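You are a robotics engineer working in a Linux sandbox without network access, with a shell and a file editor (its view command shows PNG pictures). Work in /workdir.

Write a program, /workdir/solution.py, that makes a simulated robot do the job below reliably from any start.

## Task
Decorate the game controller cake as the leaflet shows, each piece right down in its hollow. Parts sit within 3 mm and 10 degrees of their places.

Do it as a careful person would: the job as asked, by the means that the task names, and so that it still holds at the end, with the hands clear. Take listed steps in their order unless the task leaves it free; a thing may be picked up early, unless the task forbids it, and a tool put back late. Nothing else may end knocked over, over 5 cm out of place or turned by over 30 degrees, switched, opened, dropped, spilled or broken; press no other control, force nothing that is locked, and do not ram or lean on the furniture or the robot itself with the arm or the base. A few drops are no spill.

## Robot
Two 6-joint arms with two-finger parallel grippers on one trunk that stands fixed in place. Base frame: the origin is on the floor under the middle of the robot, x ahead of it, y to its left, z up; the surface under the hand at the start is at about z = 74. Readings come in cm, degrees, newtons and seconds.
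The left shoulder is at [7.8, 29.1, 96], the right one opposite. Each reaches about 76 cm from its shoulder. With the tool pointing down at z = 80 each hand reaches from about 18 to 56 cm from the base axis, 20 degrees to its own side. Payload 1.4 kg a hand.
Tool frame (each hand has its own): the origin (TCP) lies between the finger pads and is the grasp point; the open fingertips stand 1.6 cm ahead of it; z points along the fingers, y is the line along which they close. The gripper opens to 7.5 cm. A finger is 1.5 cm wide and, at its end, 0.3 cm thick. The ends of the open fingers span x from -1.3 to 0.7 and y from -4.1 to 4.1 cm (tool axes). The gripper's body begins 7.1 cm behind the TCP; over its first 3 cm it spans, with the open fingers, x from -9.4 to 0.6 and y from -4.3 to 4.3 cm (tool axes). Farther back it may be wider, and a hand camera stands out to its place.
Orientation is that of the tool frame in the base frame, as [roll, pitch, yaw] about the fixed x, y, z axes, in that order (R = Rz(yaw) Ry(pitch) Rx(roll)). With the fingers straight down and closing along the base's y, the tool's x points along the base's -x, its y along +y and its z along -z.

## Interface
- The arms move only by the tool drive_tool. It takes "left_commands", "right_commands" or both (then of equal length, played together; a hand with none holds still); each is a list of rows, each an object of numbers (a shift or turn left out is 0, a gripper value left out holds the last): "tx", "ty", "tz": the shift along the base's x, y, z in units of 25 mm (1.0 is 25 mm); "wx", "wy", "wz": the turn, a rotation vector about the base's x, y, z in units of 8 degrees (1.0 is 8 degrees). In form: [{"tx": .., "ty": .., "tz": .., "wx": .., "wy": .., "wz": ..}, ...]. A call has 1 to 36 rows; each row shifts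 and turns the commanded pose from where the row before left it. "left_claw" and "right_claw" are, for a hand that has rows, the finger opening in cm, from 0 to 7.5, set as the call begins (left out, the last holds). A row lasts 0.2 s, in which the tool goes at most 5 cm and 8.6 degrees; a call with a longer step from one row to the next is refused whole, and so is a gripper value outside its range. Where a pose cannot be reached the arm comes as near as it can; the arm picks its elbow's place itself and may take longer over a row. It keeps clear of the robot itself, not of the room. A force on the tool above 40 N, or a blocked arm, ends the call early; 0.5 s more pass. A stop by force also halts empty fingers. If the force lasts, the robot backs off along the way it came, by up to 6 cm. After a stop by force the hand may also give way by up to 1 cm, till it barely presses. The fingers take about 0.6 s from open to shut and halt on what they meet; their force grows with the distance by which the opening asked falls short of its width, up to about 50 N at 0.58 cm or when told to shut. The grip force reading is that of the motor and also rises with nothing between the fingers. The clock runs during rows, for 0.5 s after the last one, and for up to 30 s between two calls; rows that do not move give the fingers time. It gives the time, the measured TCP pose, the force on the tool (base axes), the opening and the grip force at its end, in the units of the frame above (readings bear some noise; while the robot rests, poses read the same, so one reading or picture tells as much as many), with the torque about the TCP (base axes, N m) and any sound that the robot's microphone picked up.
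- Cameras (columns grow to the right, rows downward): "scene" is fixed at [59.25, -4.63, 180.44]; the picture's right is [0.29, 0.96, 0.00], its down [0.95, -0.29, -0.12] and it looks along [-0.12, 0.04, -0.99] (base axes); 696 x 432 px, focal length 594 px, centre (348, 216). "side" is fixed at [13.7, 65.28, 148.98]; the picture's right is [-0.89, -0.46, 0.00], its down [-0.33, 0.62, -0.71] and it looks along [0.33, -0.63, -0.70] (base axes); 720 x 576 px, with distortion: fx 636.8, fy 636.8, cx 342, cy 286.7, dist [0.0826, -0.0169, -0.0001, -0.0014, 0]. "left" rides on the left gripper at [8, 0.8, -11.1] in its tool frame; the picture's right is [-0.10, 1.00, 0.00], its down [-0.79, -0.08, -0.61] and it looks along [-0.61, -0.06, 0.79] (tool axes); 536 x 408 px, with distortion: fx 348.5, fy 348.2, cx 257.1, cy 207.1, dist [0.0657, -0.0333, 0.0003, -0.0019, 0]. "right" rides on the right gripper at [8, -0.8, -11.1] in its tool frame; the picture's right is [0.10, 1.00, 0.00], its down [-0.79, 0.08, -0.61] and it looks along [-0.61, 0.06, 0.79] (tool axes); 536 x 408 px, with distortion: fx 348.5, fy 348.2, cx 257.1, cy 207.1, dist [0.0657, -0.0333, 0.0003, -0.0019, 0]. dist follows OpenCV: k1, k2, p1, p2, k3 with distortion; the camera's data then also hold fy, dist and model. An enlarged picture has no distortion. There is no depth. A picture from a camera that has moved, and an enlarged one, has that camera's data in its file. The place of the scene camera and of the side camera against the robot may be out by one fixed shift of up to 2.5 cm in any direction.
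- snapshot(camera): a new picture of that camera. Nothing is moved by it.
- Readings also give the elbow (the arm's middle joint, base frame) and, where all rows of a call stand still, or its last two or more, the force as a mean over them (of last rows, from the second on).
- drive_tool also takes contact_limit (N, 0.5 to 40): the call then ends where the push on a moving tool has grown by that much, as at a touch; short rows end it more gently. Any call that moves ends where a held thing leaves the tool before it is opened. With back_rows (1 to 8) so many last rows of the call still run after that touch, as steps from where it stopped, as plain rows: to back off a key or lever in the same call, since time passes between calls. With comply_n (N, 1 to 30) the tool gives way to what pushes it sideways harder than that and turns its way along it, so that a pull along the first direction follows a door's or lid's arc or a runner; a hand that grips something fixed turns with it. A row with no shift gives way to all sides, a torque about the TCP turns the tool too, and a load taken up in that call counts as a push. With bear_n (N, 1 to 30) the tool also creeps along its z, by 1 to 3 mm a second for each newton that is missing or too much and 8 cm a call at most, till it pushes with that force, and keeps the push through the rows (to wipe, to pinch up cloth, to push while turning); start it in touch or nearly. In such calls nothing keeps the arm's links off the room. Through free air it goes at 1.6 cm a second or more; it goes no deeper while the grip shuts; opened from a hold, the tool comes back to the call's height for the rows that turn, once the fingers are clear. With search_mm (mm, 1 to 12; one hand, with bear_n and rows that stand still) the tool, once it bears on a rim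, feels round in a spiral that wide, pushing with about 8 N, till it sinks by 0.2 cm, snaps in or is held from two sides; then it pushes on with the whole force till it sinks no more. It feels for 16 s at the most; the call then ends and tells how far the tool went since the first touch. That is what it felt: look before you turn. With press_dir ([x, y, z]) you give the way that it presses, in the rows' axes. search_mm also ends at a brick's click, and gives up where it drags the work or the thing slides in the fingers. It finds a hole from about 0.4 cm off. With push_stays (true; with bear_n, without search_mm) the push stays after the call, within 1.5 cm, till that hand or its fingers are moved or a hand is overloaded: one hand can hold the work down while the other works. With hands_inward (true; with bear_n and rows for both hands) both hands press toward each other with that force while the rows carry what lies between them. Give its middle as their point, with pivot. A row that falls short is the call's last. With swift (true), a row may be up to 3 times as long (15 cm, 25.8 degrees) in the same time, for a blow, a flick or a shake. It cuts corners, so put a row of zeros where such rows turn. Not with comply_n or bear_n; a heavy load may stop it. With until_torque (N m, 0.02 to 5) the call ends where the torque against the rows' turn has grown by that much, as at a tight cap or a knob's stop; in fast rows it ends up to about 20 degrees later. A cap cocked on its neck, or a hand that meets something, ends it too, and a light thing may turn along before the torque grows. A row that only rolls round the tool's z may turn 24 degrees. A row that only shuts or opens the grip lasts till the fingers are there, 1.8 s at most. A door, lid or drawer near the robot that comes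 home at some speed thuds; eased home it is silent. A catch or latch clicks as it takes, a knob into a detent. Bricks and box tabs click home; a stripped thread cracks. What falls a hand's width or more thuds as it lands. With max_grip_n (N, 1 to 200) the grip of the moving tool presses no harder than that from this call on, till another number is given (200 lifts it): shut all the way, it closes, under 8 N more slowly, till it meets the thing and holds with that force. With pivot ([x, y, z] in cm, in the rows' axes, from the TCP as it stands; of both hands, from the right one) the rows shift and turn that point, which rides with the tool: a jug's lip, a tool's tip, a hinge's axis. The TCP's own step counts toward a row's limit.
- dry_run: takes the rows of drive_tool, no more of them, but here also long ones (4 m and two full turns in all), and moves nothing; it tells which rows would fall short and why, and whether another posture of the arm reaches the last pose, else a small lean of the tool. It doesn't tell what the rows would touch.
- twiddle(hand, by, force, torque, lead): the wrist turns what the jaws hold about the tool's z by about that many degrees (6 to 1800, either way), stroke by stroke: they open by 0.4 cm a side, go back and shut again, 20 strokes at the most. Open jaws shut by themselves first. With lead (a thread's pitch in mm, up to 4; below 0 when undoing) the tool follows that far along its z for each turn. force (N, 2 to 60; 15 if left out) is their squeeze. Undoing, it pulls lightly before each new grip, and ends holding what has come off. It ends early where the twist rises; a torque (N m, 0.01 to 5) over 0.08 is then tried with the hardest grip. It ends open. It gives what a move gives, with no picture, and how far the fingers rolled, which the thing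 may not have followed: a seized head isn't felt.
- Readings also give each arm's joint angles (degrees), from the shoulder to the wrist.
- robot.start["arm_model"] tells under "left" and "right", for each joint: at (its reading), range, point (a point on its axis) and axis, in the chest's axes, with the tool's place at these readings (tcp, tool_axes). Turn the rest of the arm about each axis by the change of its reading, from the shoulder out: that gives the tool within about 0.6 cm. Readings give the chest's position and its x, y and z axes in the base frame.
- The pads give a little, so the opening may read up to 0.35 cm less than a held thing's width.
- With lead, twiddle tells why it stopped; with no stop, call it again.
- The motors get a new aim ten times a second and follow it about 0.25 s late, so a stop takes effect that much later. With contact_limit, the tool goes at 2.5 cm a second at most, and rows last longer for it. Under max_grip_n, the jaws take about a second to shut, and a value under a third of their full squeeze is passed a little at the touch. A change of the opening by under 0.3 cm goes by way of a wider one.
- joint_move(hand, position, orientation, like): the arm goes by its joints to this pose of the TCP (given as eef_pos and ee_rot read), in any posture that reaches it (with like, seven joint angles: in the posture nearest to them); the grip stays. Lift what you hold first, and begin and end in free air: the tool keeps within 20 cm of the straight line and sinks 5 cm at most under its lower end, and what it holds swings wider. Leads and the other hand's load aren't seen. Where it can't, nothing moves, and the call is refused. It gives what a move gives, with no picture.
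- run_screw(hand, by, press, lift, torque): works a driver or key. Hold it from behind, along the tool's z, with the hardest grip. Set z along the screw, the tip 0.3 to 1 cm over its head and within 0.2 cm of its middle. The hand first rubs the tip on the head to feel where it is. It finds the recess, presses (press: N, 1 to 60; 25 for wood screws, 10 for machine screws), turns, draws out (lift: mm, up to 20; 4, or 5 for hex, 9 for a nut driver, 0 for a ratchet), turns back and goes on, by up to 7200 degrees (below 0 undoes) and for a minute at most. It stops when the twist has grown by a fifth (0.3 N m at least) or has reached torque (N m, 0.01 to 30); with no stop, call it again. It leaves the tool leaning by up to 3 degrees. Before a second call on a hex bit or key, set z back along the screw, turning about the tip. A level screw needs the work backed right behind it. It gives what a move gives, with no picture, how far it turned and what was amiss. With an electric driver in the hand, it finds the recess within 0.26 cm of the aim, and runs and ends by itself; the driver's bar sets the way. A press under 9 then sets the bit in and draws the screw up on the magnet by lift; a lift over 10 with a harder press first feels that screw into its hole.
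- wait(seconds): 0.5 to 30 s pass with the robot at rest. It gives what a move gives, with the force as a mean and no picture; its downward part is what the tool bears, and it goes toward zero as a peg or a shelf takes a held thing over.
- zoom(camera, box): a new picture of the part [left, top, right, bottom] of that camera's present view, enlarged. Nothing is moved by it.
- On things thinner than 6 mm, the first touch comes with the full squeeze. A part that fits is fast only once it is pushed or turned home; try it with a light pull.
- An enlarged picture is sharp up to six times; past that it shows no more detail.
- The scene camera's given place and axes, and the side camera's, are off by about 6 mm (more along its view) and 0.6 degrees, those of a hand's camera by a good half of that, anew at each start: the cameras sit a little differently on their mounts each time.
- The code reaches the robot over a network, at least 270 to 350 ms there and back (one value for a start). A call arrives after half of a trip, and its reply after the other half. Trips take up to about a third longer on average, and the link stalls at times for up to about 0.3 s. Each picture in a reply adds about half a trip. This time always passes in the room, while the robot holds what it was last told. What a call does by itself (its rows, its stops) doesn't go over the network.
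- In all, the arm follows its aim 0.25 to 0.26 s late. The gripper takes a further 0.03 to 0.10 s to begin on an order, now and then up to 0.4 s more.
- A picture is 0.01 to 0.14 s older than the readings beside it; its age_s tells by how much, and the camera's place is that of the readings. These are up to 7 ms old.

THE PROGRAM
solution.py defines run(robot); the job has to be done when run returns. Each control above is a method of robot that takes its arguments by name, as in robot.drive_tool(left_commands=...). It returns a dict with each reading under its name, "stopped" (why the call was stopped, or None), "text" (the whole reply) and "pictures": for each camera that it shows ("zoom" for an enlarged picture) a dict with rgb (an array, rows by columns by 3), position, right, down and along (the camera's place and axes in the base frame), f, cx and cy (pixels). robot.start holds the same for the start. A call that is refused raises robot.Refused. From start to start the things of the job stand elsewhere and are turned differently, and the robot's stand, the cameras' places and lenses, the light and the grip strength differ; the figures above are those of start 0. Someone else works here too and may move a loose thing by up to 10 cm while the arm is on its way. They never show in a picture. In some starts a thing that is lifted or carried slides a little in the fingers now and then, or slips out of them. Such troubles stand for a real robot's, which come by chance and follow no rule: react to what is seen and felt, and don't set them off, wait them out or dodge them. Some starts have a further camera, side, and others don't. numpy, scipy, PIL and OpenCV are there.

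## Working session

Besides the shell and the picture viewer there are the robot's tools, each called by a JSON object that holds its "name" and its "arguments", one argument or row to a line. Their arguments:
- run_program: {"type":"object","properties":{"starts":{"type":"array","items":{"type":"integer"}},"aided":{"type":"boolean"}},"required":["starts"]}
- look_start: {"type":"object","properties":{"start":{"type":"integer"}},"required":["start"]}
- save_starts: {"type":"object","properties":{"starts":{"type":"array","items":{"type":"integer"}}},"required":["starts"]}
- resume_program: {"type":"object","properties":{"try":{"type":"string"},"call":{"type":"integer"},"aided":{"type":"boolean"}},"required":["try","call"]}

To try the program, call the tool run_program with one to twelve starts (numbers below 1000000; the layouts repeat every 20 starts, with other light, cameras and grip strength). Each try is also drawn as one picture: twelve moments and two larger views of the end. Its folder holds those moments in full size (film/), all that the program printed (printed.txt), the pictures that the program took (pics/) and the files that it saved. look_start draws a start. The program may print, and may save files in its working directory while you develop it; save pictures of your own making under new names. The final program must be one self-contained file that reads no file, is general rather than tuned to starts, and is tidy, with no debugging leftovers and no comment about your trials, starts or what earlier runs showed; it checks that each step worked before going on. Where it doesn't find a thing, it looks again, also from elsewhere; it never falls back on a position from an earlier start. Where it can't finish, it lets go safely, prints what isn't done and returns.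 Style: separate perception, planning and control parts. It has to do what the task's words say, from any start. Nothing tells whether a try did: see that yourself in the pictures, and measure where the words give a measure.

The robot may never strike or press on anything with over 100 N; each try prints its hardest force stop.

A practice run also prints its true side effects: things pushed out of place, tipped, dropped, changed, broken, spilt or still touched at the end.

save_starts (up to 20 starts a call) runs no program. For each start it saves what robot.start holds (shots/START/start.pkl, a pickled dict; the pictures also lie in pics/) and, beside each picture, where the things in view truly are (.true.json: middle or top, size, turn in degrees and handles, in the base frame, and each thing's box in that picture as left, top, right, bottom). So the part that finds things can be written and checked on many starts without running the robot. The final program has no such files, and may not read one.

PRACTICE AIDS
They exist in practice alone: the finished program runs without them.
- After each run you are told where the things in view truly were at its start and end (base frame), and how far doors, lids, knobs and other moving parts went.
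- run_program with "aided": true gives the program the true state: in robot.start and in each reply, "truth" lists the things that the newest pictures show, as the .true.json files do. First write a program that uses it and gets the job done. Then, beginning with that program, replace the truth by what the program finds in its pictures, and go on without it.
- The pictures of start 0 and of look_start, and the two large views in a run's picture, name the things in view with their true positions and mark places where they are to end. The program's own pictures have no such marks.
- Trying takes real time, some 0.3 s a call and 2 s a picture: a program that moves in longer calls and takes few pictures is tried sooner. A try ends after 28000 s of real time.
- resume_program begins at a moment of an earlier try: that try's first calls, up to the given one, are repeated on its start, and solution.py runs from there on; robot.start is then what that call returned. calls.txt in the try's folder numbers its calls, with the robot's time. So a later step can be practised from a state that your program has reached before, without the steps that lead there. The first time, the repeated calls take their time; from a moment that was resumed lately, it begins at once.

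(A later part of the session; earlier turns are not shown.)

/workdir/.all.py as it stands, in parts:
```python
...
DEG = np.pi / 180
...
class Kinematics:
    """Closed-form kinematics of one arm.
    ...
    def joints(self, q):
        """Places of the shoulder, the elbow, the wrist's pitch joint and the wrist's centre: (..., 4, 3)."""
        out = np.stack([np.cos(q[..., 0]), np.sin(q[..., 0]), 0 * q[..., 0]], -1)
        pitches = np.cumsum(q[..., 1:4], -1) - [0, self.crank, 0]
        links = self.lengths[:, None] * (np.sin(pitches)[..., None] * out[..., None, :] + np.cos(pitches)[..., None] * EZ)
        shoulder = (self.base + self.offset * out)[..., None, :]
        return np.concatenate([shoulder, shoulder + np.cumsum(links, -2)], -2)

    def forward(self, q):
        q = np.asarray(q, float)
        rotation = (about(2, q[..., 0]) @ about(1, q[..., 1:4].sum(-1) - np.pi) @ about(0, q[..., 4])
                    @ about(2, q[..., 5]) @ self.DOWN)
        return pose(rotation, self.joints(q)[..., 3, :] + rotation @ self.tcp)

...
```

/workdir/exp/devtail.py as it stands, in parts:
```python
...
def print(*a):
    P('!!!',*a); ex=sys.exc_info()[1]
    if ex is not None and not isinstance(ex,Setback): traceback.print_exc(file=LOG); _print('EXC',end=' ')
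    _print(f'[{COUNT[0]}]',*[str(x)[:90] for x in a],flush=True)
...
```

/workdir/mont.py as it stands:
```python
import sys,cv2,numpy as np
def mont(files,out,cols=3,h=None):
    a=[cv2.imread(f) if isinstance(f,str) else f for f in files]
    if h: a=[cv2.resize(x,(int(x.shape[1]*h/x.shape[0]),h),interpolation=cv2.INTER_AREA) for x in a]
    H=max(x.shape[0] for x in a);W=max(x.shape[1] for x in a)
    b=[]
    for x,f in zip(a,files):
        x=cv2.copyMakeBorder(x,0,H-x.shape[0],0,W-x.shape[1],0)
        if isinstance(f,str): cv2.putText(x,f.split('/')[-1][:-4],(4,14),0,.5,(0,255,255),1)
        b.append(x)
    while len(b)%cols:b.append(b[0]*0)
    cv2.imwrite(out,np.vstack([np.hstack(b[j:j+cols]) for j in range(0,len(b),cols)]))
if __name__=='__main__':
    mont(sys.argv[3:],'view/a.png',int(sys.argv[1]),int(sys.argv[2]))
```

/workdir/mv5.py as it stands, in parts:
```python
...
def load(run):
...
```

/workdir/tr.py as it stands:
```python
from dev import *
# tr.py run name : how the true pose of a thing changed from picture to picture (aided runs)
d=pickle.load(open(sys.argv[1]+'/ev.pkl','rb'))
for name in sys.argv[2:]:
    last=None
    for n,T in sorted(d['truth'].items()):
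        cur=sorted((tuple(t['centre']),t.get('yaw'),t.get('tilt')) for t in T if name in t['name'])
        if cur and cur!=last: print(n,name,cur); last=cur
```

View /workdir/runs/023_start54/film.png

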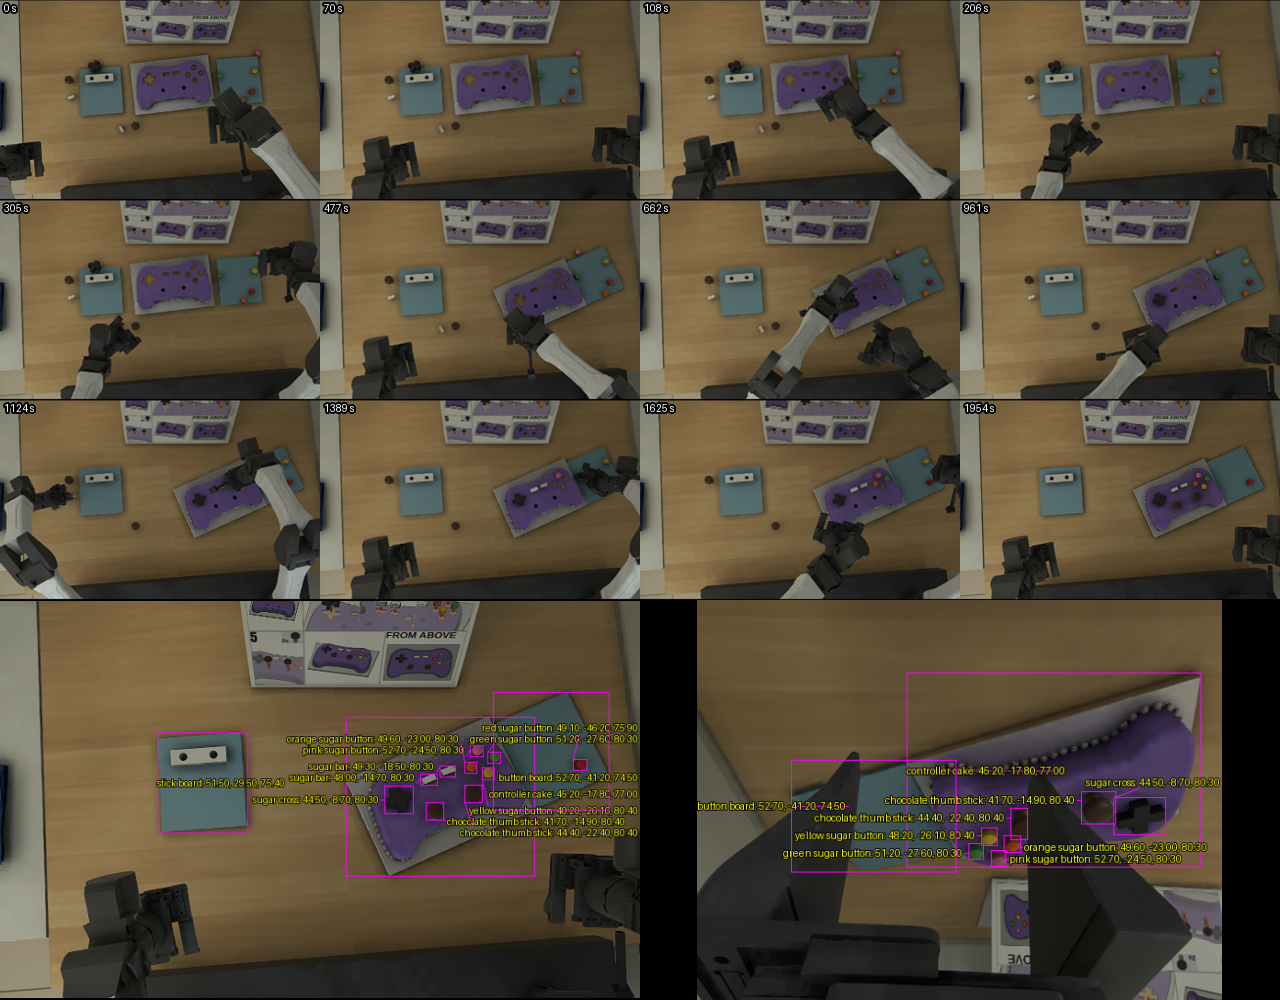

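```bash
cd /workdir; cat dev.py; cat > t34.py <<'E'
from dev import *
d=pickle.load(open(sys.argv[1]+'/ev.pkl','rb'))
n0,n1=int(sys.argv[2]),int(sys.argv[3])
st=d['start']
K={s:Kinematics(st['arm_model'][s],np.array(st['chest position'])) for s in ('left','right')}
for m in d['moves']:
    if n0<=m['n']<=n1:
        k=K[m['side']]
        print(m['n'],m['side'],m['by'],'F',m['force'])
        for lab,q in [('start',m['start'])]+[('c',c) for c in m['corners']]+[('end',m['end'])]:
            T=k.forward(q); print('   ',lab,np.round(q/DEG),'tcp',T[:3,3],'z',T[:3,2],'x',T[:3,0],'J',k.joints(q)[1:].round(0).tolist())
E
python t34.py runs/023_start54 42 44 | cut -c1-260; sed -n 95,125p runs/023_start54/calls.txt | cut -c1-150
```

```text
import sys,glob,json,pickle,os,time
exec(compile(''.join(open(f).read() for f in sorted(glob.glob('/workdir/src/[a-z]_*.py'))),'/workdir/.all.py','exec'))
open('/workdir/.all.py','w').write(''.join(open(f).read() for f in sorted(glob.glob('/workdir/src/[a-z]_*.py'))))
from mont import mont
np.set_printoptions(precision=2,suppress=True,linewidth=170)
def rd(r,h): return pose(Rotation.from_euler('xyz',r[h+'_ee_rot'],degrees=True).as_matrix(),r[h+'_eef_pos'])
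def loadpic(f):
    p={k:(np.array(v) if isinstance(v,list) else v) for k,v in json.load(open(f[:-4]+'.json')).items()}
    p['rgb']=cv2.imread(f)[...,::-1].copy(); p['file']=f; return p
def campose(p):
    u,_,vt=np.linalg.svd(np.c_[p['right'],p['down'],p['along']]); return pose(u@vt,p['position'])
def picfiles(run):
    return sorted([f for f in glob.glob(run+'/pics/*.png') if not os.path.basename(f).startswith('000')],key=lambda f:int(os.path.basename(f).split('_')[0]))
def loadlog(run):
    L=pickle.load(open(run+'/log.pkl','rb')); fs=iter(picfiles(run))
    for e in L[1:]:
        for c,p in e[2].get('pictures',{}).items(): p['file']=next(fs)
    return L
SURVEYS=['data/s%d'%s for s in(29,24,33,35,37,39,20,25)]
def shots(run):
    L=loadlog(run); out=[]
    for name,kw,r,ex in L:
        if name=='zoom':
            p=loadpic(r['pictures']['zoom']['file']); out.append(dict(ex['tag'],pic=p))
    return L[0][2],out
def bgr(v,gain=1.3): return np.uint8(np.clip(v.image[...,::-1]*gain,0,255)).copy()
def dots(im,px,col=(0,255,0),r=0):
    for p in px:
        if np.abs(p).max()<5000: cv2.circle(im,(int(round(p[0])),int(round(p[1]))),r,col,-1)
    return im
def draw_thing(im,v,shape,place,col=(0,255,0)): return dots(im,v.project(carry(place,silhouette(v,shape,place)[0])),col)
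def draw_cake(im,v,cake,col=(0,255,0),hid=None,r=0): return dots(im,v.project(carry(cake,rim_edges(v,cake,v.gripper if hid is None else hid,2.5).points)),col,r)
PAL=dict(wood=(90,140,180),tan=(60,170,220),purple=(200,70,130),teal=(160,150,70),blue=(200,50,0),white=(255,255,255),black=(0,0,0),brown=(20,50,100),pink=(200,130,255),red=(0,0,255),orange=(0,130,255),yellow=(0,255,255),green=(0,200,0))
def classes(v): return np.uint8(sum(v.shares[k][...,None]*np.array(PAL[k]) for k in v.shares))
def load_views(run):
    st,S=shots(run); st['pictures']={h:loadpic(f'{run}/pics/000_{h}.png') for h in('left','right')} if os.path.exists(f'{run}/pics/000_left.json') else st['pictures']
    B={h:Body(h,st) for h in('left','right')}; V=[]
    for s in S:
        b=B[s['side']]; q=b.kinematics.solve(campose(s['pic'])@inverse(b.given_mount))
        v=View(s['pic'],b,np.r_[q,s['slack']],s['opening']); v.tag=s['tag']; v.side=s['side']; V.append(v)
    return st,B,V
def load_cal(run):
    st,B,V=load_views(run)
    cake,c=pickle.load(open(run+'/cal.pkl','rb'))
    for h in B: B[h].mount,B[h].tint,B[h].errors=c[h]
    for v in V: v.update()
    tr=[t for t in st['truth'] if 'controller' in t['name']][0]
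    W=cake@inverse(pose(about(2,tr['yaw']*DEG),np.array(tr['centre'])+[0,0,3]))  # true world -> my world
    return st,B,V,cake,W
class Run:
    def __init__(s,run):
        s.run=run; d=pickle.load(open(run+'/ev.pkl','rb')); s.events,s.moves,s.start=d['events'],d['moves'],d['start']; s.files=picfiles(run)
        st=dict(s.start); s.B={h:Body(h,st) for h in('left','right')}
        e=[e for k,e in s.events if k=='scene']
        if e:
            s.sc=e[0]
            for h,b in s.B.items(): b.mount,b.tint,b.errors=s.sc['bodies'][h]
    def of(s,kind): return [e for k,e in s.events if k==kind]
    def view(s,i):
        if isinstance(i,int): i=[e for e in s.of('look') if e['n']==i][0]
        v=View(loadpic(s.files[i['n']-1]),s.B[i['side']],i['posture'],i['opening'],i['other']); v.n=i['n']; v.side=i['side']
        if i["n"]>s.sc["views"][-1]["n"]: v.pose,v.tool=i['pose'],i['tool']
        return v
    def sight(s,i):
        v=s.view(i['view']); return Sight(v,np.unpackbits(i['hidden'])[:v.gripper.size].reshape(v.gripper.shape)>0,i['doubt'],i['depth_doubt'],i['floor'])
    def scene(s,snap=None):
        sc=object.__new__(Scene); e=s.sc; sc.cake=e['cake']; sc.table=sc.cake[2,3]-6
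        sc.boards=[Thing('box',BOARD,('teal',),p) for p in e['boards']]; sc.holders=[Thing('box',HOLDER,('white',),p) for p in e['holders']]
        sc.open=np.unpackbits(e['open'])[:PLAN[...,0].size].reshape(PLAN.shape[:2])>0; sc.bounds=np.float32(e['bounds'])+np.float32(sc.table); sc.pieces=[]; sc.filled={}
        if snap: sc.cake=snap['cake']; sc.pieces=[Thing(n,*PIECES[n],p,u) for n,p,u in snap['pieces']]; sc.filled={HOLLOWS[h]:sc.pieces[i] for h,i in snap.get('filled',{}).items()}
        return sc
42 left slide F [-0.5, -0.8, 0.4]
    start [  6.  66.  46.  48. -23. -24.] tcp [61.51 31.38 79.87] z [ 0.36 -0.35 -0.87] x [-0.84  0.28 -0.46] J [[32.0, 33.0, 107.0], [57.0, 36.0, 103.0], [59.0, 36.0, 96.0]]
    c [  6.  67.  47.  45. -23. -23.] tcp [61.6  31.41 78.41] z [ 0.36 -0.35 -0.86] x [-0.84  0.27 -0.46] J [[32.0, 33.0, 106.0], [57.0, 36.0, 102.0], [59.0, 36.0, 95.0]]
    c [  6.  68.  49.  43. -23. -23.] tcp [61.7  31.44 76.94] z [ 0.37 -0.35 -0.86] x [-0.84  0.27 -0.47] J [[32.0, 33.0, 106.0], [57.0, 36.0, 100.0], [59.0, 36.0, 93.0]]
    end [  6.  68.  48.  43. -23. -23.] tcp [61.7  31.4  76.99] z [ 0.36 -0.35 -0.86] x [-0.85  0.26 -0.46] J [[32.0, 33.0, 106.0], [57.0, 36.0, 100.0], [59.0, 36.0, 93.0]]
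42 left rise F [-3.5, -0.4, -3.0]
    start [  6.  68.  48.  43. -23. -23.] tcp [61.71 31.4  77.01] z [ 0.36 -0.35 -0.86] x [-0.85  0.26 -0.46] J [[32.0, 33.0, 106.0], [57.0, 36.0, 100.0], [59.0, 36.0, 93.0]]
    c [  6.  68.  48.  44. -23. -23.] tcp [61.71 31.4  77.51] z [ 0.36 -0.35 -0.86] x [-0.85  0.26 -0.46] J [[32.0, 33.0, 106.0], [57.0, 36.0, 101.0], [59.0, 36.0, 94.0]]
    c [  6.  67.  47.  46. -23. -23.] tcp [61.71 31.4  79.02] z [ 0.36 -0.35 -0.86] x [-0.85  0.26 -0.46] J [[32.0, 33.0, 106.0], [57.0, 36.0, 102.0], [59.0, 36.0, 95.0]]
    c [  6.  66.  45.  49. -23. -23.] tcp [61.71 31.4  80.52] z [ 0.36 -0.35 -0.86] x [-0.85  0.26 -0.46] J [[32.0, 33.0, 107.0], [57.0, 36.0, 104.0], [59.0, 36.0, 97.0]]
    c [  6.  65.  43.  52. -23. -23.] tcp [61.7  31.4  82.03] z [ 0.36 -0.35 -0.86] x [-0.85  0.26 -0.46] J [[32.0, 33.0, 107.0], [57.0, 36.0, 105.0], [59.0, 36.0, 98.0]]
    c [  6.  65.  40.  55. -23. -23.] tcp [61.7  31.4  83.54] z [ 0.37 -0.35 -0.86] x [-0.85  0.26 -0.46] J [[32.0, 33.0, 107.0], [57.0, 36.0, 107.0], [59.0, 36.0, 100.0]]
    c [  6.  65.  36.  58. -23. -23.] tcp [61.7  31.4  85.04] z [ 0.37 -0.35 -0.86] x [-0.85  0.26 -0.46] J [[32.0, 33.0, 107.0], [57.0, 36.0, 108.0], [59.0, 36.0, 101.0]]
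    end [  6.  66.  36.  59. -23. -23.] tcp [61.38 31.35 83.89] z [ 0.34 -0.35 -0.87] x [-0.86  0.26 -0.44] J [[32.0, 33.0, 107.0], [57.0, 36.0, 107.0], [59.0, 36.0, 100.0]]
43 left rise F [-2.4, -0.5, -1.1]
    start [  6.  66.  36.  59. -23. -23.] tcp [61.38 31.35 83.89] z [ 0.34 -0.35 -0.87] x [-0.86  0.26 -0.44] J [[32.0, 33.0, 107.0], [57.0, 36.0, 107.0], [59.0, 36.0, 100.0]]
    c [  6.  67.  32.  63. -23. -23.] tcp [61.16 31.33 85.1 ] z [ 0.33 -0.35 -0.87] x [-0.86  0.26 -0.43] J [[32.0, 33.0, 106.0], [57.0, 36.0, 109.0], [59.0, 36.0, 102.0]]
    c [  6.  69.  32.  68. -23. -23.] tcp [58.57 31.03 83.17] z [ 0.22 -0.36 -0.9 ] x [-0.91  0.26 -0.33] J [[32.0, 33.0, 106.0], [57.0, 36.0, 107.0], [59.0, 36.0, 100.0]]
    end [  6.  69.  33.  68. -23. -23.] tcp [58.47 31.05 83.04] z [ 0.22 -0.36 -0.91] x [-0.91  0.25 -0.32] J [[32.0, 33.0, 106.0], [57.0, 36.0, 107.0], [59.0, 36.0, 100.0]]
43 left swing F [0.0, -2.4, -0.5]
    start [  6.  69.  33.  68. -23. -23.] tcp [58.47 31.05 83.04] z [ 0.22 -0.36 -0.91] x [-0.91  0.25 -0.32] J [[32.0, 33.0, 106.0], [57.0, 36.0, 107.0], [59.0, 36.0, 100.0]]
    c [-53.  20. 130. -19.  -6.  -5.] tcp [31.16 -5.51 83.23] z [ 0.36 -0.65 -0.66] x [-0.33  0.57 -0.75] J [[13.0, 21.0, 121.0], [23.0, 7.0, 102.0], [27.0, 3.0, 98.0]]
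    end [-53.  20. 130. -19.  -6.  -4.] tcp [31.06 -5.23 82.93] z [ 0.37 -0.65 -0.67] x [-0.34  0.58 -0.74] J [[13.0, 21.0, 121.0], [23.0, 7.0, 102.0], [26.0, 3.0, 97.0]]
44 left slide F [-2.8, 1.6, 2.2]
    start [-53.  20. 130. -19.  -6.  -4.] tcp [31.06 -5.23 82.93] z [ 0.37 -0.65 -0.67] x [-0.34  0.58 -0.74] J [[13.0, 21.0, 121.0], [23.0, 7.0, 102.0], [26.0, 3.0, 97.0]]
    c [-53.  23. 131. -22.  -6.  -4.] tcp [31.08 -5.28 81.69] z [ 0.37 -0.65 -0.67] x [-0.34  0.57 -0.74] J [[13.0, 20.0, 120.0], [23.0, 7.0, 101.0], [26.0, 3.0, 96.0]]
    c [-53.  25. 131. -25.  -6.  -4.] tcp [31.1  -5.34 80.45] z [ 0.37 -0.65 -0.67] x [-0.34  0.57 -0.75] J [[14.0, 19.0, 120.0], [23.0, 7.0, 100.0], [27.0, 3.0, 95.0]]
    c [-53.  28. 132. -28.  -6.  -4.] tcp [31.11 -5.39 79.21] z [ 0.37 -0.65 -0.66] x [-0.34  0.57 -0.75] J [[15.0, 19.0, 119.0], [23.0, 7.0, 98.0], [27.0, 3.0, 94.0]]
    c [-53.  30. 132. -31.  -6.  -4.] tcp [31.13 -5.44 77.96] z [ 0.37 -0.65 -0.66] x [-0.34  0.57 -0.75] J [[15.0, 18.0, 119.0], [23.0, 7.0, 97.0], [27.0, 3.0, 92.0]]
    c [-53.  33. 132. -33.  -6.  -5.] tcp [31.15 -5.5  76.72] z [ 0.36 -0.65 -0.66] x [-0.33  0.57 -0.75] J [[16.0, 17.0, 118.0], [23.0, 7.0, 96.0], [27.0, 3.0, 91.0]]
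    end [-53.  33. 132. -33.  -7.  -4.] tcp [30.76 -5.48 76.69] z [ 0.35 -0.66 -0.67] x [-0.34  0.57 -0.75] J [[16.0, 17.0, 118.0], [23.0, 7.0, 96.0], [26.0, 3.0, 91.0]]
44 left slide F [-5.4, 5.8, 11.6]
    start [-53.  33. 132. -33.  -7.  -4.] tcp [30.76 -5.48 76.69] z [ 0.35 -0.66 -0.67] x [-0.34  0.57 -0.75] J [[16.0, 17.0, 118.0], [23.0, 7.0, 96.0], [26.0, 3.0, 91.0]]
    c [-53.  35. 132. -35.  -6.  -4.] tcp [30.95 -5.49 75.81] z [ 0.36 -0.66 -0.66] x [-0.34  0.57 -0.75] J [[16.0, 16.0, 118.0], [23.0, 7.0, 95.0], [26.0, 3.0, 90.0]]
    c [-53.  37. 132. -37.  -6.  -5.] tcp [31.15 -5.49 74.92] z [ 0.36 -0.65 -0.66] x [-0.33  0.57 -0.75] J [[17.0, 16.0, 117.0], [23.0, 7.0, 94.0], [27.0, 3.0, 89.0]]
    end [-53.  35. 132. -38.  -6.  -4.] tcp [31.42 -6.22 76.52] z [ 0.37 -0.68 -0.63] x [-0.31  0.54 -0.78] J [[16.0, 16.0, 118.0], [23.0, 7.0, 95.0], [27.0, 3.0, 90.0]]
44 left rise F [-0.6, 1.3, -1.4]
    start [-53.  35. 132. -38.  -7.  -4.] tcp [31.19 -6.31 76.51] z [ 0.37 -0.69 -0.63] x [-0.31  0.54 -0.78] J [[16.0, 16.0, 118.0], [23.0, 7.0, 95.0], [26.0, 3.0, 90.0]]
    c [-53.  33. 132. -36.  -7.  -4.] tcp [31.19 -6.31 77.51] z [ 0.37 -0.69 -0.63] x [-0.31  0.54 -0.78] J [[16.0, 17.0, 118.0], [23.0, 7.0, 96.0], [26.0, 3.0, 91.0]]
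    c [-53.  30. 132. -33.  -7.  -4.] tcp [31.19 -6.32 79.01] z [ 0.37 -0.69 -0.63] x [-0.31  0.54 -0.78] J [[15.0, 18.0, 119.0], [23.0, 7.0, 98.0], [26.0, 3.0, 93.0]]
    c [-53.  27. 132. -29.  -7.  -4.] tcp [31.2  -6.32 80.51] z [ 0.37 -0.69 -0.63] x [-0.31  0.54 -0.78] J [[14.0, 19.0, 120.0], [23.0, 7.0, 99.0], [26.0, 3.0, 94.0]]
    c [-53.  24. 131. -26.  -7.  -4.] tcp [31.2  -6.32 82.01] z [ 0.37 -0.69 -0.63] x [-0.31  0.54 -0.78] J [[14.0, 20.0, 120.0], [23.0, 7.0, 101.0], [26.0, 3.0, 96.0]]
    end [-53.  24. 132. -26.  -7.  -4.] tcp [31.19 -6.29 82.04] z [ 0.37 -0.69 -0.62] x [-0.31  0.54 -0.78] J [[14.0, 20.0, 120.0], [23.0, 7.0, 100.0], [26.0, 3.0, 96.0]]
44 left swing F [0.9, -0.4, -0.5]
    start [-53.  24. 132. -26.  -7.  -4.] tcp [31.19 -6.29 82.04] z [ 0.37 -0.69 -0.62] x [-0.31  0.54 -0.78] J [[14.0, 20.0, 120.0], [23.0, 7.0, 100.0], [26.0, 3.0, 96.0]]
    c [  5. -15. 117.  73.  -0.  -0.] tcp [23.94 31.57 98.  ] z [ 0.09  0.01 -1.  ] x [-0.99 -0.09 -0.09] J [[1.0, 30.0, 121.0], [26.0, 32.0, 122.0], [27.0, 32.0, 115.0]]
    end [  5. -15. 117.  73.   0.   0.] tcp [24.13 31.65 97.9 ] z [ 0.09  0.01 -1.  ] x [-0.99 -0.09 -0.09] J [[1.0, 30.0, 122.0], [26.0, 32.0, 122.0], [27.0, 32.0, 115.0]]
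44 right rise F [-0.2, 0.5, -1.3]
    start [-9. 37. 95. 14. 11. 16.] tcp [ 55.72 -35.59  83.1 ] z [ 0.57  0.11 -0.81] x [-0.8  -0.15 -0.58] J [[24.0, -33.0, 117.0], [46.0, -36.0, 105.0], [50.0, -37.0, 99.0]]
    c [-9. 36. 95. 15. 11. 16.] tcp [ 55.71 -35.59  83.6 ] z [ 0.57  0.11 -0.81] x [-0.8  -0.15 -0.58] J [[23.0, -33.0, 117.0], [46.0, -36.0, 106.0], [50.0, -37.0, 100.0]]
    end [-9. 36. 95. 15. 11. 16.] tcp [ 55.84 -35.58  83.67] z [ 0.58  0.11 -0.81] x [-0.8  -0.15 -0.59] J [[23.0, -33.0, 117.0], [46.0, -36.0, 106.0], [50.0, -37.0, 100.0]]
44 right swing F [0.4, 0.4, -1.6]
    start [-9. 36. 95. 15. 11. 16.] tcp [ 55.84 -35.58  83.67] z [ 0.58  0.11 -0.81] x [-0.8  -0.15 -0.59] J [[23.0, -33.0, 117.0], [46.0, -36.0, 106.0], [50.0, -37.0, 100.0]]
    c [ 40.  21. 109.  45.  -4. -29.] tcp [30.25 -8.33 85.16] z [ 0.11  0.   -0.99] x [-0.97 -0.2  -0.11] J [[15.0, -23.0, 121.0], [32.0, -8.0, 110.0], [33.0, -8.0, 102.0]]
    end [ 40.  21. 109.  44.  -4. -29.] tcp [30.31 -8.26 84.93] z [ 0.12  0.01 -0.99] x [-0.97 -0.2  -0.12] J [[15.0, -23.0, 121.0], [32.0, -8.0, 109.0], [33.0, -7.0, 102.0]]
95 215.5 s zoom
96 217.4 s dry_run
97 221.7 s drive_tool
98 222.8 s zoom
99 226.3 s dry_run
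100 229.9 s drive_tool
101 231.1 s zoom
102 233.0 s dry_run
103 237.1 s drive_tool
104 238.2 s zoom
105 241.3 s dry_run
106 247.1 s drive_tool
107 248.2 s zoom
108 250.1 s dry_run
109 255.5 s drive_tool
110 256.6 s zoom
111 259.9 s dry_run
112 263.9 s drive_tool
113 265.1 s zoom
114 267.1 s dry_run
115 271.1 s drive_tool
116 272.3 s zoom
117 276.4 s dry_run
118 282.1 s drive_tool
119 283.2 s zoom
120 285.1 s dry_run
121 291.7 s drive_tool
122 292.8 s zoom
123 304.8 s drive_tool
124 305.9 s dry_run
125 311.3 s drive_tool
```

```bash
cd /workdir; sed -n 75,110p runs/023_start54/log.txt | cut -c1-200; echo; grep -n -B6 -A8 "no clear way" runs/023_start44/log.txt | cut -c1-200; for s in 42 44 54 56; do echo == $s; grep -E "MISSED|SHORT|DRY|STOPPED|SOUND|NO VIEW|SEARCH|FOLLOW|LAYOVER|UNCLEAR|^.*end t" runs/023_start$s/log.txt | cut -c1-220; done
```

```text
[86|239] locate bar [36.85 21.72 74.71] tilt 0 s[0.89 0.93] clear el [62, 33] 
[87|242]   aim_at [-0.12  0.07  0.07] [-0.4  0.3 -0. ] s [0.94] 159 
[88|244]   aim_at [ 0.07 -0.    0.02] [ 0.  -0.   0.3] s [0.94] 157 
[88|246]     trim [-0.13 -0.03 -0.08] -> [-0.08 -0.03 -0.07]
[88|247]   shut left 1.11 lean -0 tips 1.43
[89|249]   check_hold [-0.06 -0.03  0.05] [-0.1  0.3 -0.1] s [0.93] 85 
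[89|249] dest [29.25  2.75 74.63] tilt 0 LAYOVER bend 86 lean 1
[90|252]   check_hold [0.   0.01 0.02] [-0.6  0.   0.1] s [0.93] 85 
[90|254]   pressed [-0.02  0.04 -0.66]
[92|262] locate bar [29.27  2.56 74.73] tilt 0 s[0.87 0.93] clear el [62, 33] 
[93|266]   aim_at [-0.    0.28  0.13] [-0.3 -0.   0.1] s [0.86] 157 
[94|268]   aim_at [-0.07  0.01  0.18] [-0.3  0.2  0.4] s [0.92] 158 
[94|271]     trim [-0.14 -0.    0.1 ] -> [0.02 0.04 0.06]
[94|272]   shut right 1.14 lean -1 tips 1.55
[95|274]   check_hold [-0.01 -0.09  0.14] [ 0.3 -0.  -0. ] s [0.92] 78 
[95|274] dest [ 49.89 -19.22  80.28] tilt 0 IN bend 58 lean -1
[97|279]   measure [ 0.   -0.03 -0.04] [-0.1 -0.  -0.5] s [0.91 0.87] 124 
[97|279]     over seat [0.24 0.19 2.68] tilt 1.0 yaw -1.0
[97|282]     line_up [0.47 0.27 0.01] -> [ 0.01 -0.01 -0.01] 3
[99|284]   measure [ 0.01 -0.03 -0.06] [-0.5 -0.2 -0. ] s [0.91 0.92] 121 
[99|284]     over seat [0.02 0.32 1.4 ] tilt 0.7 yaw -0.4
[99|288]     line_up [-0.02 -0.05 -0.02] -> [ 0.01  0.   -0.02] 4
[101|290]   measure [ 0.02 -0.04 -0.07] [ 0.  -0.1  0. ] s [0.91 0.91] 120 
[101|290]     over seat [-0.01  0.21  1.32] tilt 0.6 yaw -0.6
[101|293]     line_up [ 0.05 -0.05 -0.03] -> [ 0.02  0.03 -0.04] 3
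[103|295]   measure [ 0.01 -0.03 -0.05] [-0.2 -0.1 -0.1] s [0.9  0.89] 119 
[103|295]     over seat [0.05 0.25 1.3 ] tilt 0.6 yaw -1.9
[103|295]     line_up [ 0.    0.01 -0.  ] -> [ 0.    0.01 -0.  ] 0
[103|296]   dip 1.40 sunk [0.06 0.04 0.3 ] F [-3.1, -0.3, 0.5]
[103|298]   ENTERED [0.04 0.03 0.61]
[105|302] seated? bar [-0.03 -0.03  0.02] [-0.5  0.2 -1.7] [0.81 0.89] 97 
[105|302] ===== bar t 2320 cpu 168 sim 1087
[106|305]   aim_at [-0.04 -0.3   0.1 ] [-0.2  0.1  0.3] s [0.95] 115 
[107|307]   aim_at [ 0.04  0.15 -0.01] [1.  0.1 0.3] s [0.93] 145 
[107|310]     trim [ 0.05 -0.18  0.12] -> [ 0.01 -0.1   0.01]
[107|311]   shut left 1.08 lean 45 tips 1.06

34-[49|119]     over seat [-0.03  0.05  1.05] tilt 1.2 yaw -0.2
35-[49|119]     line_up [ 0.04 -0.02 -0.04] -> [ 0.04 -0.02 -0.04] 0
36-[49|120]   dip 1.12 sunk [ 0.13 -0.2   0.12] F [-2.2, 0.2, 1.2]
37-[49|122]   ENTERED [ 0.04 -0.09  0.55]
38-[51|127] seated? cross [-0.08  0.11 -0.01] [ 0.1 -0.1 -0.1] [0.85 0.93] 164 
39-[51|127] ===== bar t 1291 cpu 114 sim 428
40:[51|130] !!! bar: there is no clear way for the right arm
41-[53|135] locate bar [42.1  23.4  75.01] tilt 0 s[0.94 0.84] clear el [62, 32] 
42-[54|138]   aim_at [0.16 0.01 0.01] [-0.  -0.1  0.1] s [0.95] 109 
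43-[55|140]   aim_at [ 0.08  0.11 -0.1 ] [-0.3  1.2  0.3] s [0.91] 141 
44-[55|143]     trim [-0.12 -0.06 -0.01] -> [-0.13 -0.06 -0.06]
45-[55|144]   shut left 1.09 lean 44 tips 0.89
46-[56|146]   check_hold [-0.07 -0.06 -0.07] [ 0.3 -0.5 -0.1] s [0.94] 111 
47-[56|146] dest [ 47.   -15.21  80.68] tilt 0 IN bend 44 lean 45
48-[58|151]   measure [-0.04  0.02  0.03] [-0.1 -0.2  0.4] s [0.9  0.93] 141 
== 42
[73|201]   MISSED [ 0.03  0.08 -0.44]
[77|213]   MISSED [-0.04 -0.11 -0.42]
[90|266] dest [30.75  7.   74.82] tilt 90 LAYOVER bend 49 lean -0
[96|292] dest [31.25 -7.25 74.95] tilt 13 LAYOVER bend 67 lean -25
[161|511] end t 3519 cpu 184
== 44
[102|292] dest [ 33.5  -50.    75.12] tilt 90 LAYOVER bend 92 lean 1
[148|440] end t 3123 cpu 178
== 54
[43|97] dest [31.5  -7.5  74.63] tilt 0 LAYOVER bend 118 lean 52
[64|171] FOLLOW CAKE [ -6.91 -18.63   0.     0.     0.     0.3 ]
[89|249] dest [29.25  2.75 74.63] tilt 0 LAYOVER bend 86 lean 1
[128|379] SEARCH green button [ 54.23 -19.23  75.66]
[141|413] SEARCH orange button [ 43.66 -27.54  75.75]
[157|457] SEARCH yellow button [ 54.85 -33.5   75.65]
[193|567] end t 3845 cpu 220
== 56
[65|167] dest [37.   44.   74.62] tilt 103 LAYOVER bend 118 lean 22
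[71|189] dest [33.25 50.   74.85] tilt 167 LAYOVER bend 97 lean -32
[151|438] end t 3145 cpu 176
```

```bash
cd /workdir; cat src/d_calibration.py; cat t33.py; cat ed.py
```

```text
# =====================================================================================================================
# Perception, second part: where the cake is, and where the hands and their cameras truly are.
# =====================================================================================================================


def camera_pose(picture):
    left, _, right = np.linalg.svd(np.c_[picture["right"], picture["down"], picture["along"]])
    return pose(left @ right, picture["position"])


def read_pose(readings, side):
    rotation = Rotation.from_euler("xyz", readings[side + "_ee_rot"], degrees=True)
    return pose(rotation.as_matrix(), readings[side + "_eef_pos"])


class Body:
    """What is known of one arm and its camera beyond their readings.

    A posture is the six angles as read, followed by the side (-1 to 1) to which each joint's slack is taken up.
    The errors are six joint offsets, the slack of swing and roll, the sag of the three pitch joints, a shift of the
    arm's base, and a shift and turn of the tool.
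    """

    SPREAD = np.r_[[2.5 * DEG] * 6, [0.1 * DEG] * 2, [0.4 * DEG] * 3, [0.3] * 3, [0.1] * 3, [0.3 * DEG] * 3]
    USUAL = np.r_[[0] * 6, 0.17 * DEG, 0.13 * DEG, [0] * 12]

    def __init__(self, side, start):
        self.kinematics = Kinematics(start["arm_model"][side], np.array(start["chest position"]))
        self.given_mount = inverse(read_pose(start, side)) @ camera_pose(start["pictures"][side])
        self.mount, self.tint, self.errors = self.given_mount, WOOD_TINT, self.USUAL

    @staticmethod
    def offsets(angles, errors):
        levers = np.sin(np.cumsum(angles[..., 1:4], -1))
        sag = errors[8:11] * (np.cumsum(levers[..., ::-1], -1)[..., ::-1] - [1.8, 1.4, 0.5])
        return errors[:6] + np.concatenate([0 * sag[..., :1], sag, 0 * sag[..., :2]], -1)

    def slack(self, errors=None):
        errors = self.errors if errors is None else errors
        return np.r_[errors[6], 0, 0, 0, 0, errors[7]]

    def tool(self, posture, errors=None):
        """The tool's true pose at a posture, or at bare angles."""
        errors = self.errors if errors is None else errors
        angles = posture[..., :6] + self.offsets(posture[..., :6], errors)
        if posture.shape[-1] > 6:
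            angles = angles - posture[..., 6:] * self.slack(errors)
        return shifted(self.kinematics.forward(angles), errors[11:14]) @ pose(turn(errors[17:]), errors[14:17])

    def angles(self, tool):
        """The angles at which the tool truly has this pose."""
        errors = self.errors
        angles = self.kinematics.solve(shifted(tool @ inverse(pose(turn(errors[17:]), errors[14:17])), -errors[11:14]))
        return angles - self.offsets(angles - self.offsets(angles - errors[:6], errors), errors)

    def fit_mount(self, view):
        """Finds the camera's place on the gripper from the outline of the open fingers. Returns the support."""
        fingers = Thing("fingers", Shape(finger_parts(view.opening)[:4]), ("black brown white",) * 4)
        hidden = view.mask([carry(view.tool, part) for part in gripper_parts(view.opening)[4:-1]], 0.6)
        firm = firmness(0.5, 0.3 * DEG)
        starts = [shifted(view.tool, view.pose[:3, 1:3] @ way) for way in itertools.product((-0.5, 0, 0.5), repeat=2)]
        fit = max((fit_thing(fingers, start, [Sight(view, hidden)], firm, 0.4, view.tool) for start in starts),
                  key=lambda fit: fit.support)
        if fit.support > 0.5:
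            self.mount = inverse(fit.place) @ view.pose
        return fit.support


def find_cake(view, level, hidden):
    """Searches a whole view for the cake, whose top is at about this level. Returns its fit and information."""
    cell, corner = 0.4, np.array([10, -70])
    plan = corner + cell * np.stack(np.meshgrid(np.arange(200), np.arange(350)), -1)
    pixels = view.project(np.dstack([plan, np.full(plan.shape[:2], level)]))
    icing = np.float32((sampled(icing_share(view), pixels) - 0.4) * view.shows(pixels, hidden))
    matches = []
    for rotation in yaws(60):
        top = np.zeros((101, 101), np.uint8)
        fill(top, (CAKE_TOP @ rotation.T)[:, :2] / cell + 50)
        pattern = np.float32(1.5 * top - 0.5 * cv2.dilate(top, disc(4)))
        for hollow in HOLLOWS:
            fill(pattern, (hollow.rim_points() @ rotation.T)[:, :2] / cell + 50, -4)
        scores = cv2.filter2D(icing, -1, pattern, borderType=cv2.BORDER_CONSTANT)
        matches.append((scores.max(), pose(rotation, np.r_[plan.reshape(-1, 2)[scores.argmax()], level])))
    matches.sort(key=lambda match: -match[0])
    starts = [shifted(place, way * (place[:3, 3] - view.pose[:3, 3])) for _, place in matches[:4] for way in (-0.06, 0, 0.06)]
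    return max((fit_cake(view, start, hidden, firmness(3, 4 * DEG), 2) for start in starts),
               key=lambda found: found[0].support ** 2 * found[0].seen)


def calibrate(bodies, sightings, cake):
    """Adjusts the errors of the arms, and the cake's level pose, to all sightings of the cake. Returns that pose.

    A sighting is a view, the cake's pose in its camera's frame, and the information matrix of that in outer axes.
    """
    floor = np.linalg.inv(firmness(0.07, 0.12 * DEG))
    groups = []
    for body in bodies:
        own = [sighting for sighting in sightings if sighting[0].body is body]
        spreads = [np.linalg.inv(information + firmness(5, 10 * DEG)) + floor for _, _, information in own]
        groups.append((np.array([view.posture for view, _, _ in own]), np.array([seen for _, seen, _ in own]),
                       np.array([np.linalg.inv(np.linalg.cholesky(spread)) for spread in spreads])))

    def unpack(values):
        errors = Body.USUAL + values[4:].reshape(len(bodies), -1) * Body.SPREAD
        return pose(about(2, np.arctan2(cake[1, 0], cake[0, 0]) + values[3] * DEG), cake[:3, 3] + values[:3]), errors

    def residuals(values):
        place, errors = unpack(values)
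        rows = [values[4:], values[:4] / 50]
        for body, own_errors, (postures, seen, whitening) in zip(bodies, errors, groups):
            if len(postures):
                places = body.tool(postures, own_errors) @ body.mount @ seen
                misses = np.c_[places[:, :3, 3] - place[:3, 3], turn_vector(places[:, :3, :3] @ place[:3, :3].T)]
                rows.append((whitening @ misses[..., None]).ravel())
        return np.concatenate(rows)

    values = least_squares(residuals, np.zeros(4 + len(bodies) * len(Body.SPREAD)), loss="soft_l1", f_scale=2).x
    place, errors = unpack(values)
    for body, own_errors in zip(bodies, errors):
        body.errors = own_errors
    return place
from dev import *
rows=[]
for run in sys.argv[1:]:
    R=Run(run)
    for e in R.of('anchor'):
        if e['doubt']<.3: continue
        p=e['raw']['pose']; cake=e['scene']['cake']; ray=p[:3,:3]@unit(np.r_[(np.array([268,204])-e['raw']['centre'])/e['raw']['focal'],1]); t=p[:3,3]+ray*(cake[2,3]-p[2,3])/ray[2]
        d=carry(e['after'],[t])[0]-t; q=e['raw']['posture'][:6]/DEG
        rows.append(np.r_[int(run.split('start')[1]),e['raw']['n'],np.linalg.norm(d-ray*(d@ray)),d@ray,np.linalg.norm(turn_vector(e['after'][:3,:3]))/DEG,q])
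rows=np.array(rows)
for lo,hi in((0,20),(20,40),(40,60),(60,90),(90,180)):
    r=rows[(abs(rows[:,-1])>=lo)&(abs(rows[:,-1])<hi)]; print('roll',lo,hi,len(r),'across rms %.2f max %.2f along rms %.2f max %.2f'%(np.sqrt((r[:,2]**2).mean()),r[:,2].max(),np.sqrt((r[:,3]**2).mean()),abs(r[:,3]).max()))
np.set_printoptions(precision=1); print(rows[np.argsort(-rows[:,2])[:10]])
def sub(f,a,b,n=1):
    f='/workdir/src/'+[x for x in __import__('os').listdir('/workdir/src') if x.startswith(f+'_')][0]
    s=open(f).read(); assert s.count(a)==n,(f,a,s.count(a)); open(f,'w').write(s.replace(a,b))
def span(f,a,b,new):
    """replace from the start of a up to (not including) b"""
    f='/workdir/src/'+[x for x in __import__('os').listdir('/workdir/src') if x.startswith(f+'_')][0]
    s=open(f).read(); assert s.count(a)==1,(f,a,s.count(a)); i=s.index(a); j=s.index(b,i+1) if b else len(s); open(f,'w').write(s[:i]+new+s[j:])
```

```bash
cd /workdir; grep -n -B22 -A12 "sit right" runs/023_start44/log.txt | cut -c1-200; python tr.py runs/023_start44 thumb | tail -12 | cut -c1-200; python t33.py runs/023_start{42,44,56}
```

```text
158-[121|354]     line_up [ 0.06 -0.1   0.03] -> [-0.02 -0.01  0.05] 1
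159-[121|355]   dip 1.45 sunk [0.1  0.11 0.53] F [0.9, 1.0, 0.9]
160-[121|356]   ENTERED [0.09 0.1  0.51]
161-[122|360]     rims left [ 0.    0.04 -0.06] 0.86/38 doubt 0.01
162-[123|361]     rims right [0.07 0.04 0.02] 0.85/37 doubt 0.01
163-[123|361] seated? green button [-0.06 -0.05 -0.  ] [ 0.7 -0.3 -0.1] [0.9  0.91] 100 [0.2 0.2]
164-[123|361] ===== stick t 2594 cpu 159 sim 1191
165-[124|364]   aim_at [ 0.33  0.05 -0.13] [0.5 0.7 0.3] s [0.78] 210 
166-[125|366]   aim_at [-0.01 -0.04  0.  ] [-0.   0.1  0.2] s [0.71] 208 
167-[125|368]     trim [-0.02 -0.14  0.02] -> [0.04 0.01 0.  ]
168-[125|369]   shut left 3.08 lean 37 tips 3.30
169-[126|371]   check_hold [-0.08  0.03  0.  ] [ 0.2 -0.2 -0. ] s [0.67] 198 
170-[126|371] dest [50.12 -9.71 80.83] tilt 0 IN bend 54 lean 38
171-[128|378]   measure [-0.02  0.03  0.01] [-0.6 -0.5  0. ] s [0.67 0.75] 204 
172-[128|378]     over seat [0.14 0.22 4.  ] tilt 0.8 yaw -1.0
173-[128|381]     line_up [ 0.61 -0.19  0.22] -> [0.01 0.03 0.02] 3
174-[130|383]   measure [-0.01  0.02  0.03] [-0.1 -0.  -0. ] s [0.64 0.7 ] 197 
175-[130|383]     over seat [-0.13  0.09  2.9 ] tilt 0.7 yaw -0.2
176-[130|383]     line_up [ 0.04 -0.03 -0.05] -> [ 0.04 -0.03 -0.05] 0
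177-[130|384]   dip 1.60 sunk [ 0.05 -0.08  0.37] F [-0.9, 1.7, -0.7]
178-[130|386]   ENTERED [-0.06  0.08  1.92]
179-[132|390] seated? stick [ 0.07 -0.08  0.11] [-0.1 -0.1 -0.7] [0.54 0.4 ] 150 
180:[132|390] !!! stick: the stick doesn't seem to sit right
181-[134|396] locate stick [50.14 -9.64 80.5 ] tilt 7 s[0.6  0.58] clear el [50, 21] 
182-[135|398] locate stick [50.22 -9.77 80.51] tilt 0 s[0.65 0.59 0.71] clear el [50, 21, 47] 
183-[135|398] ===== stick t 2842 cpu 169 sim 1322
184-[136|402]   aim_at [ 0.23 -0.26 -0.15] [0.3 0.3 0. ] s [0.75] 197 
185-[137|404]   aim_at [ 0.01 -0.03 -0.03] [ 0.2 -0.   0.4] s [0.73] 205 
186-[137|405]     trim [-0.02 -0.02 -0.03] -> [-0.02 -0.02 -0.03]
187-[137|406]   shut left 3.06 lean 22 tips 1.84
188-[138|408]   check_hold [-0.02 -0.01 -0.  ] [ 0.4  0.5 -0.2] s [0.7] 178 
189-[138|408] dest [42.27 -8.16 80.83] tilt 0 IN bend 55 lean 23
190-[140|413]   measure [-0.06  0.1   0.09] [-0.3 -0.6 -0.1] s [0.68 0.82] 190 
191-[140|413]     over seat [0.02 0.24 3.91] tilt 1.2 yaw -20.1
192-[140|417]     line_up [ 0.44 -0.19  0.07] -> [ 0.03  0.   -0.01] 4
1 thumb [((54.3, 19.9, 77.4), -142.0, 0), ((58.5, 12.4, 77.4), -149.0, 0)]
126 thumb [((54.3, 19.9, 77.4), -142.0, 0), ((58.3, 12.5, 83.9), -149.0, 1)]
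127 thumb [((49.8, -7.8, 84.4), -172.0, 1), ((54.3, 19.9, 77.4), -142.0, 0)]
129 thumb [((50.1, -7.8, 83.2), -171.0, 1), ((54.3, 19.9, 77.4), -142.0, 0)]
131 thumb [((50.0, -7.7, 80.4), -171.0, 0), ((54.3, 19.9, 77.4), -142.0, 0)]
138 thumb [((50.0, -7.7, 80.4), -171.0, 0), ((54.1, 20.0, 84.1), -142.0, 1)]
139 thumb [((42.0, -6.8, 84.3), -172.0, 1), ((50.0, -7.7, 80.4), -171.0, 0)]
140 thumb [((42.0, -6.7, 84.3), -172.0, 1), ((50.0, -7.7, 80.4), -171.0, 0)]
141 thumb [((42.2, -6.6, 83.2), -174.0, 1), ((50.0, -7.7, 80.4), -171.0, 0)]
143 thumb [((42.2, -6.7, 83.2), -175.0, 1), ((50.0, -7.7, 80.4), -171.0, 0)]
145 thumb [((42.0, -6.5, 80.4), -175.0, 0), ((50.0, -7.7, 80.4), -171.0, 0)]
roll 0 20 19 across rms 0.16 max 0.25 along rms 0.05 max 0.10
roll 20 40 22 across rms 0.19 max 0.43 along rms 0.10 max 0.23
roll 40 60 14 across rms 0.14 max 0.25 along rms 0.08 max 0.18
roll 60 90 4 across rms 0.26 max 0.38 along rms 0.15 max 0.22
roll 90 180 1 across rms 0.09 max 0.09 along rms 0.07 max 0.07
[[ 44.   44.    0.4  -0.1   0.7 -47.   67.1  39.9  38.9  24.2  34.5]
 [ 44.  110.    0.4  -0.1   0.4 -49.1   6.5 125.6  13.4 -24.6 -20.6]
 [ 56.  110.    0.4   0.1   0.3 -67.6 -11.2 121.6  50.1  41.2  63.3]
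 [ 42.  135.    0.3  -0.2   0.5  -9.5  42.   55.8  69.5 -43.2 -72.8]
 [ 56.   88.    0.3  -0.1   0.6 -16.2  20.6  97.4  22.3 -27.3 -31.3]
 [ 44.  128.    0.3  -0.2   0.4   0.5  11.  102.4  33.8  26.2  32.6]
 [ 42.  115.    0.2  -0.1   0.5 -16.1  24.7  74.7  56.5 -28.4 -47. ]
 [ 44.  147.    0.2   0.    0.2 -49.8  40.1  48.6  81.5  -7.2 -17.8]
 [ 44.   82.    0.2   0.    0.2 -32.   -8.4 113.4  47.2 -20.2 -21.5]
 [ 42.  160.    0.2  -0.1   0.3 -38.4  33.8  59.5  65.9   7.   15.4]]
```

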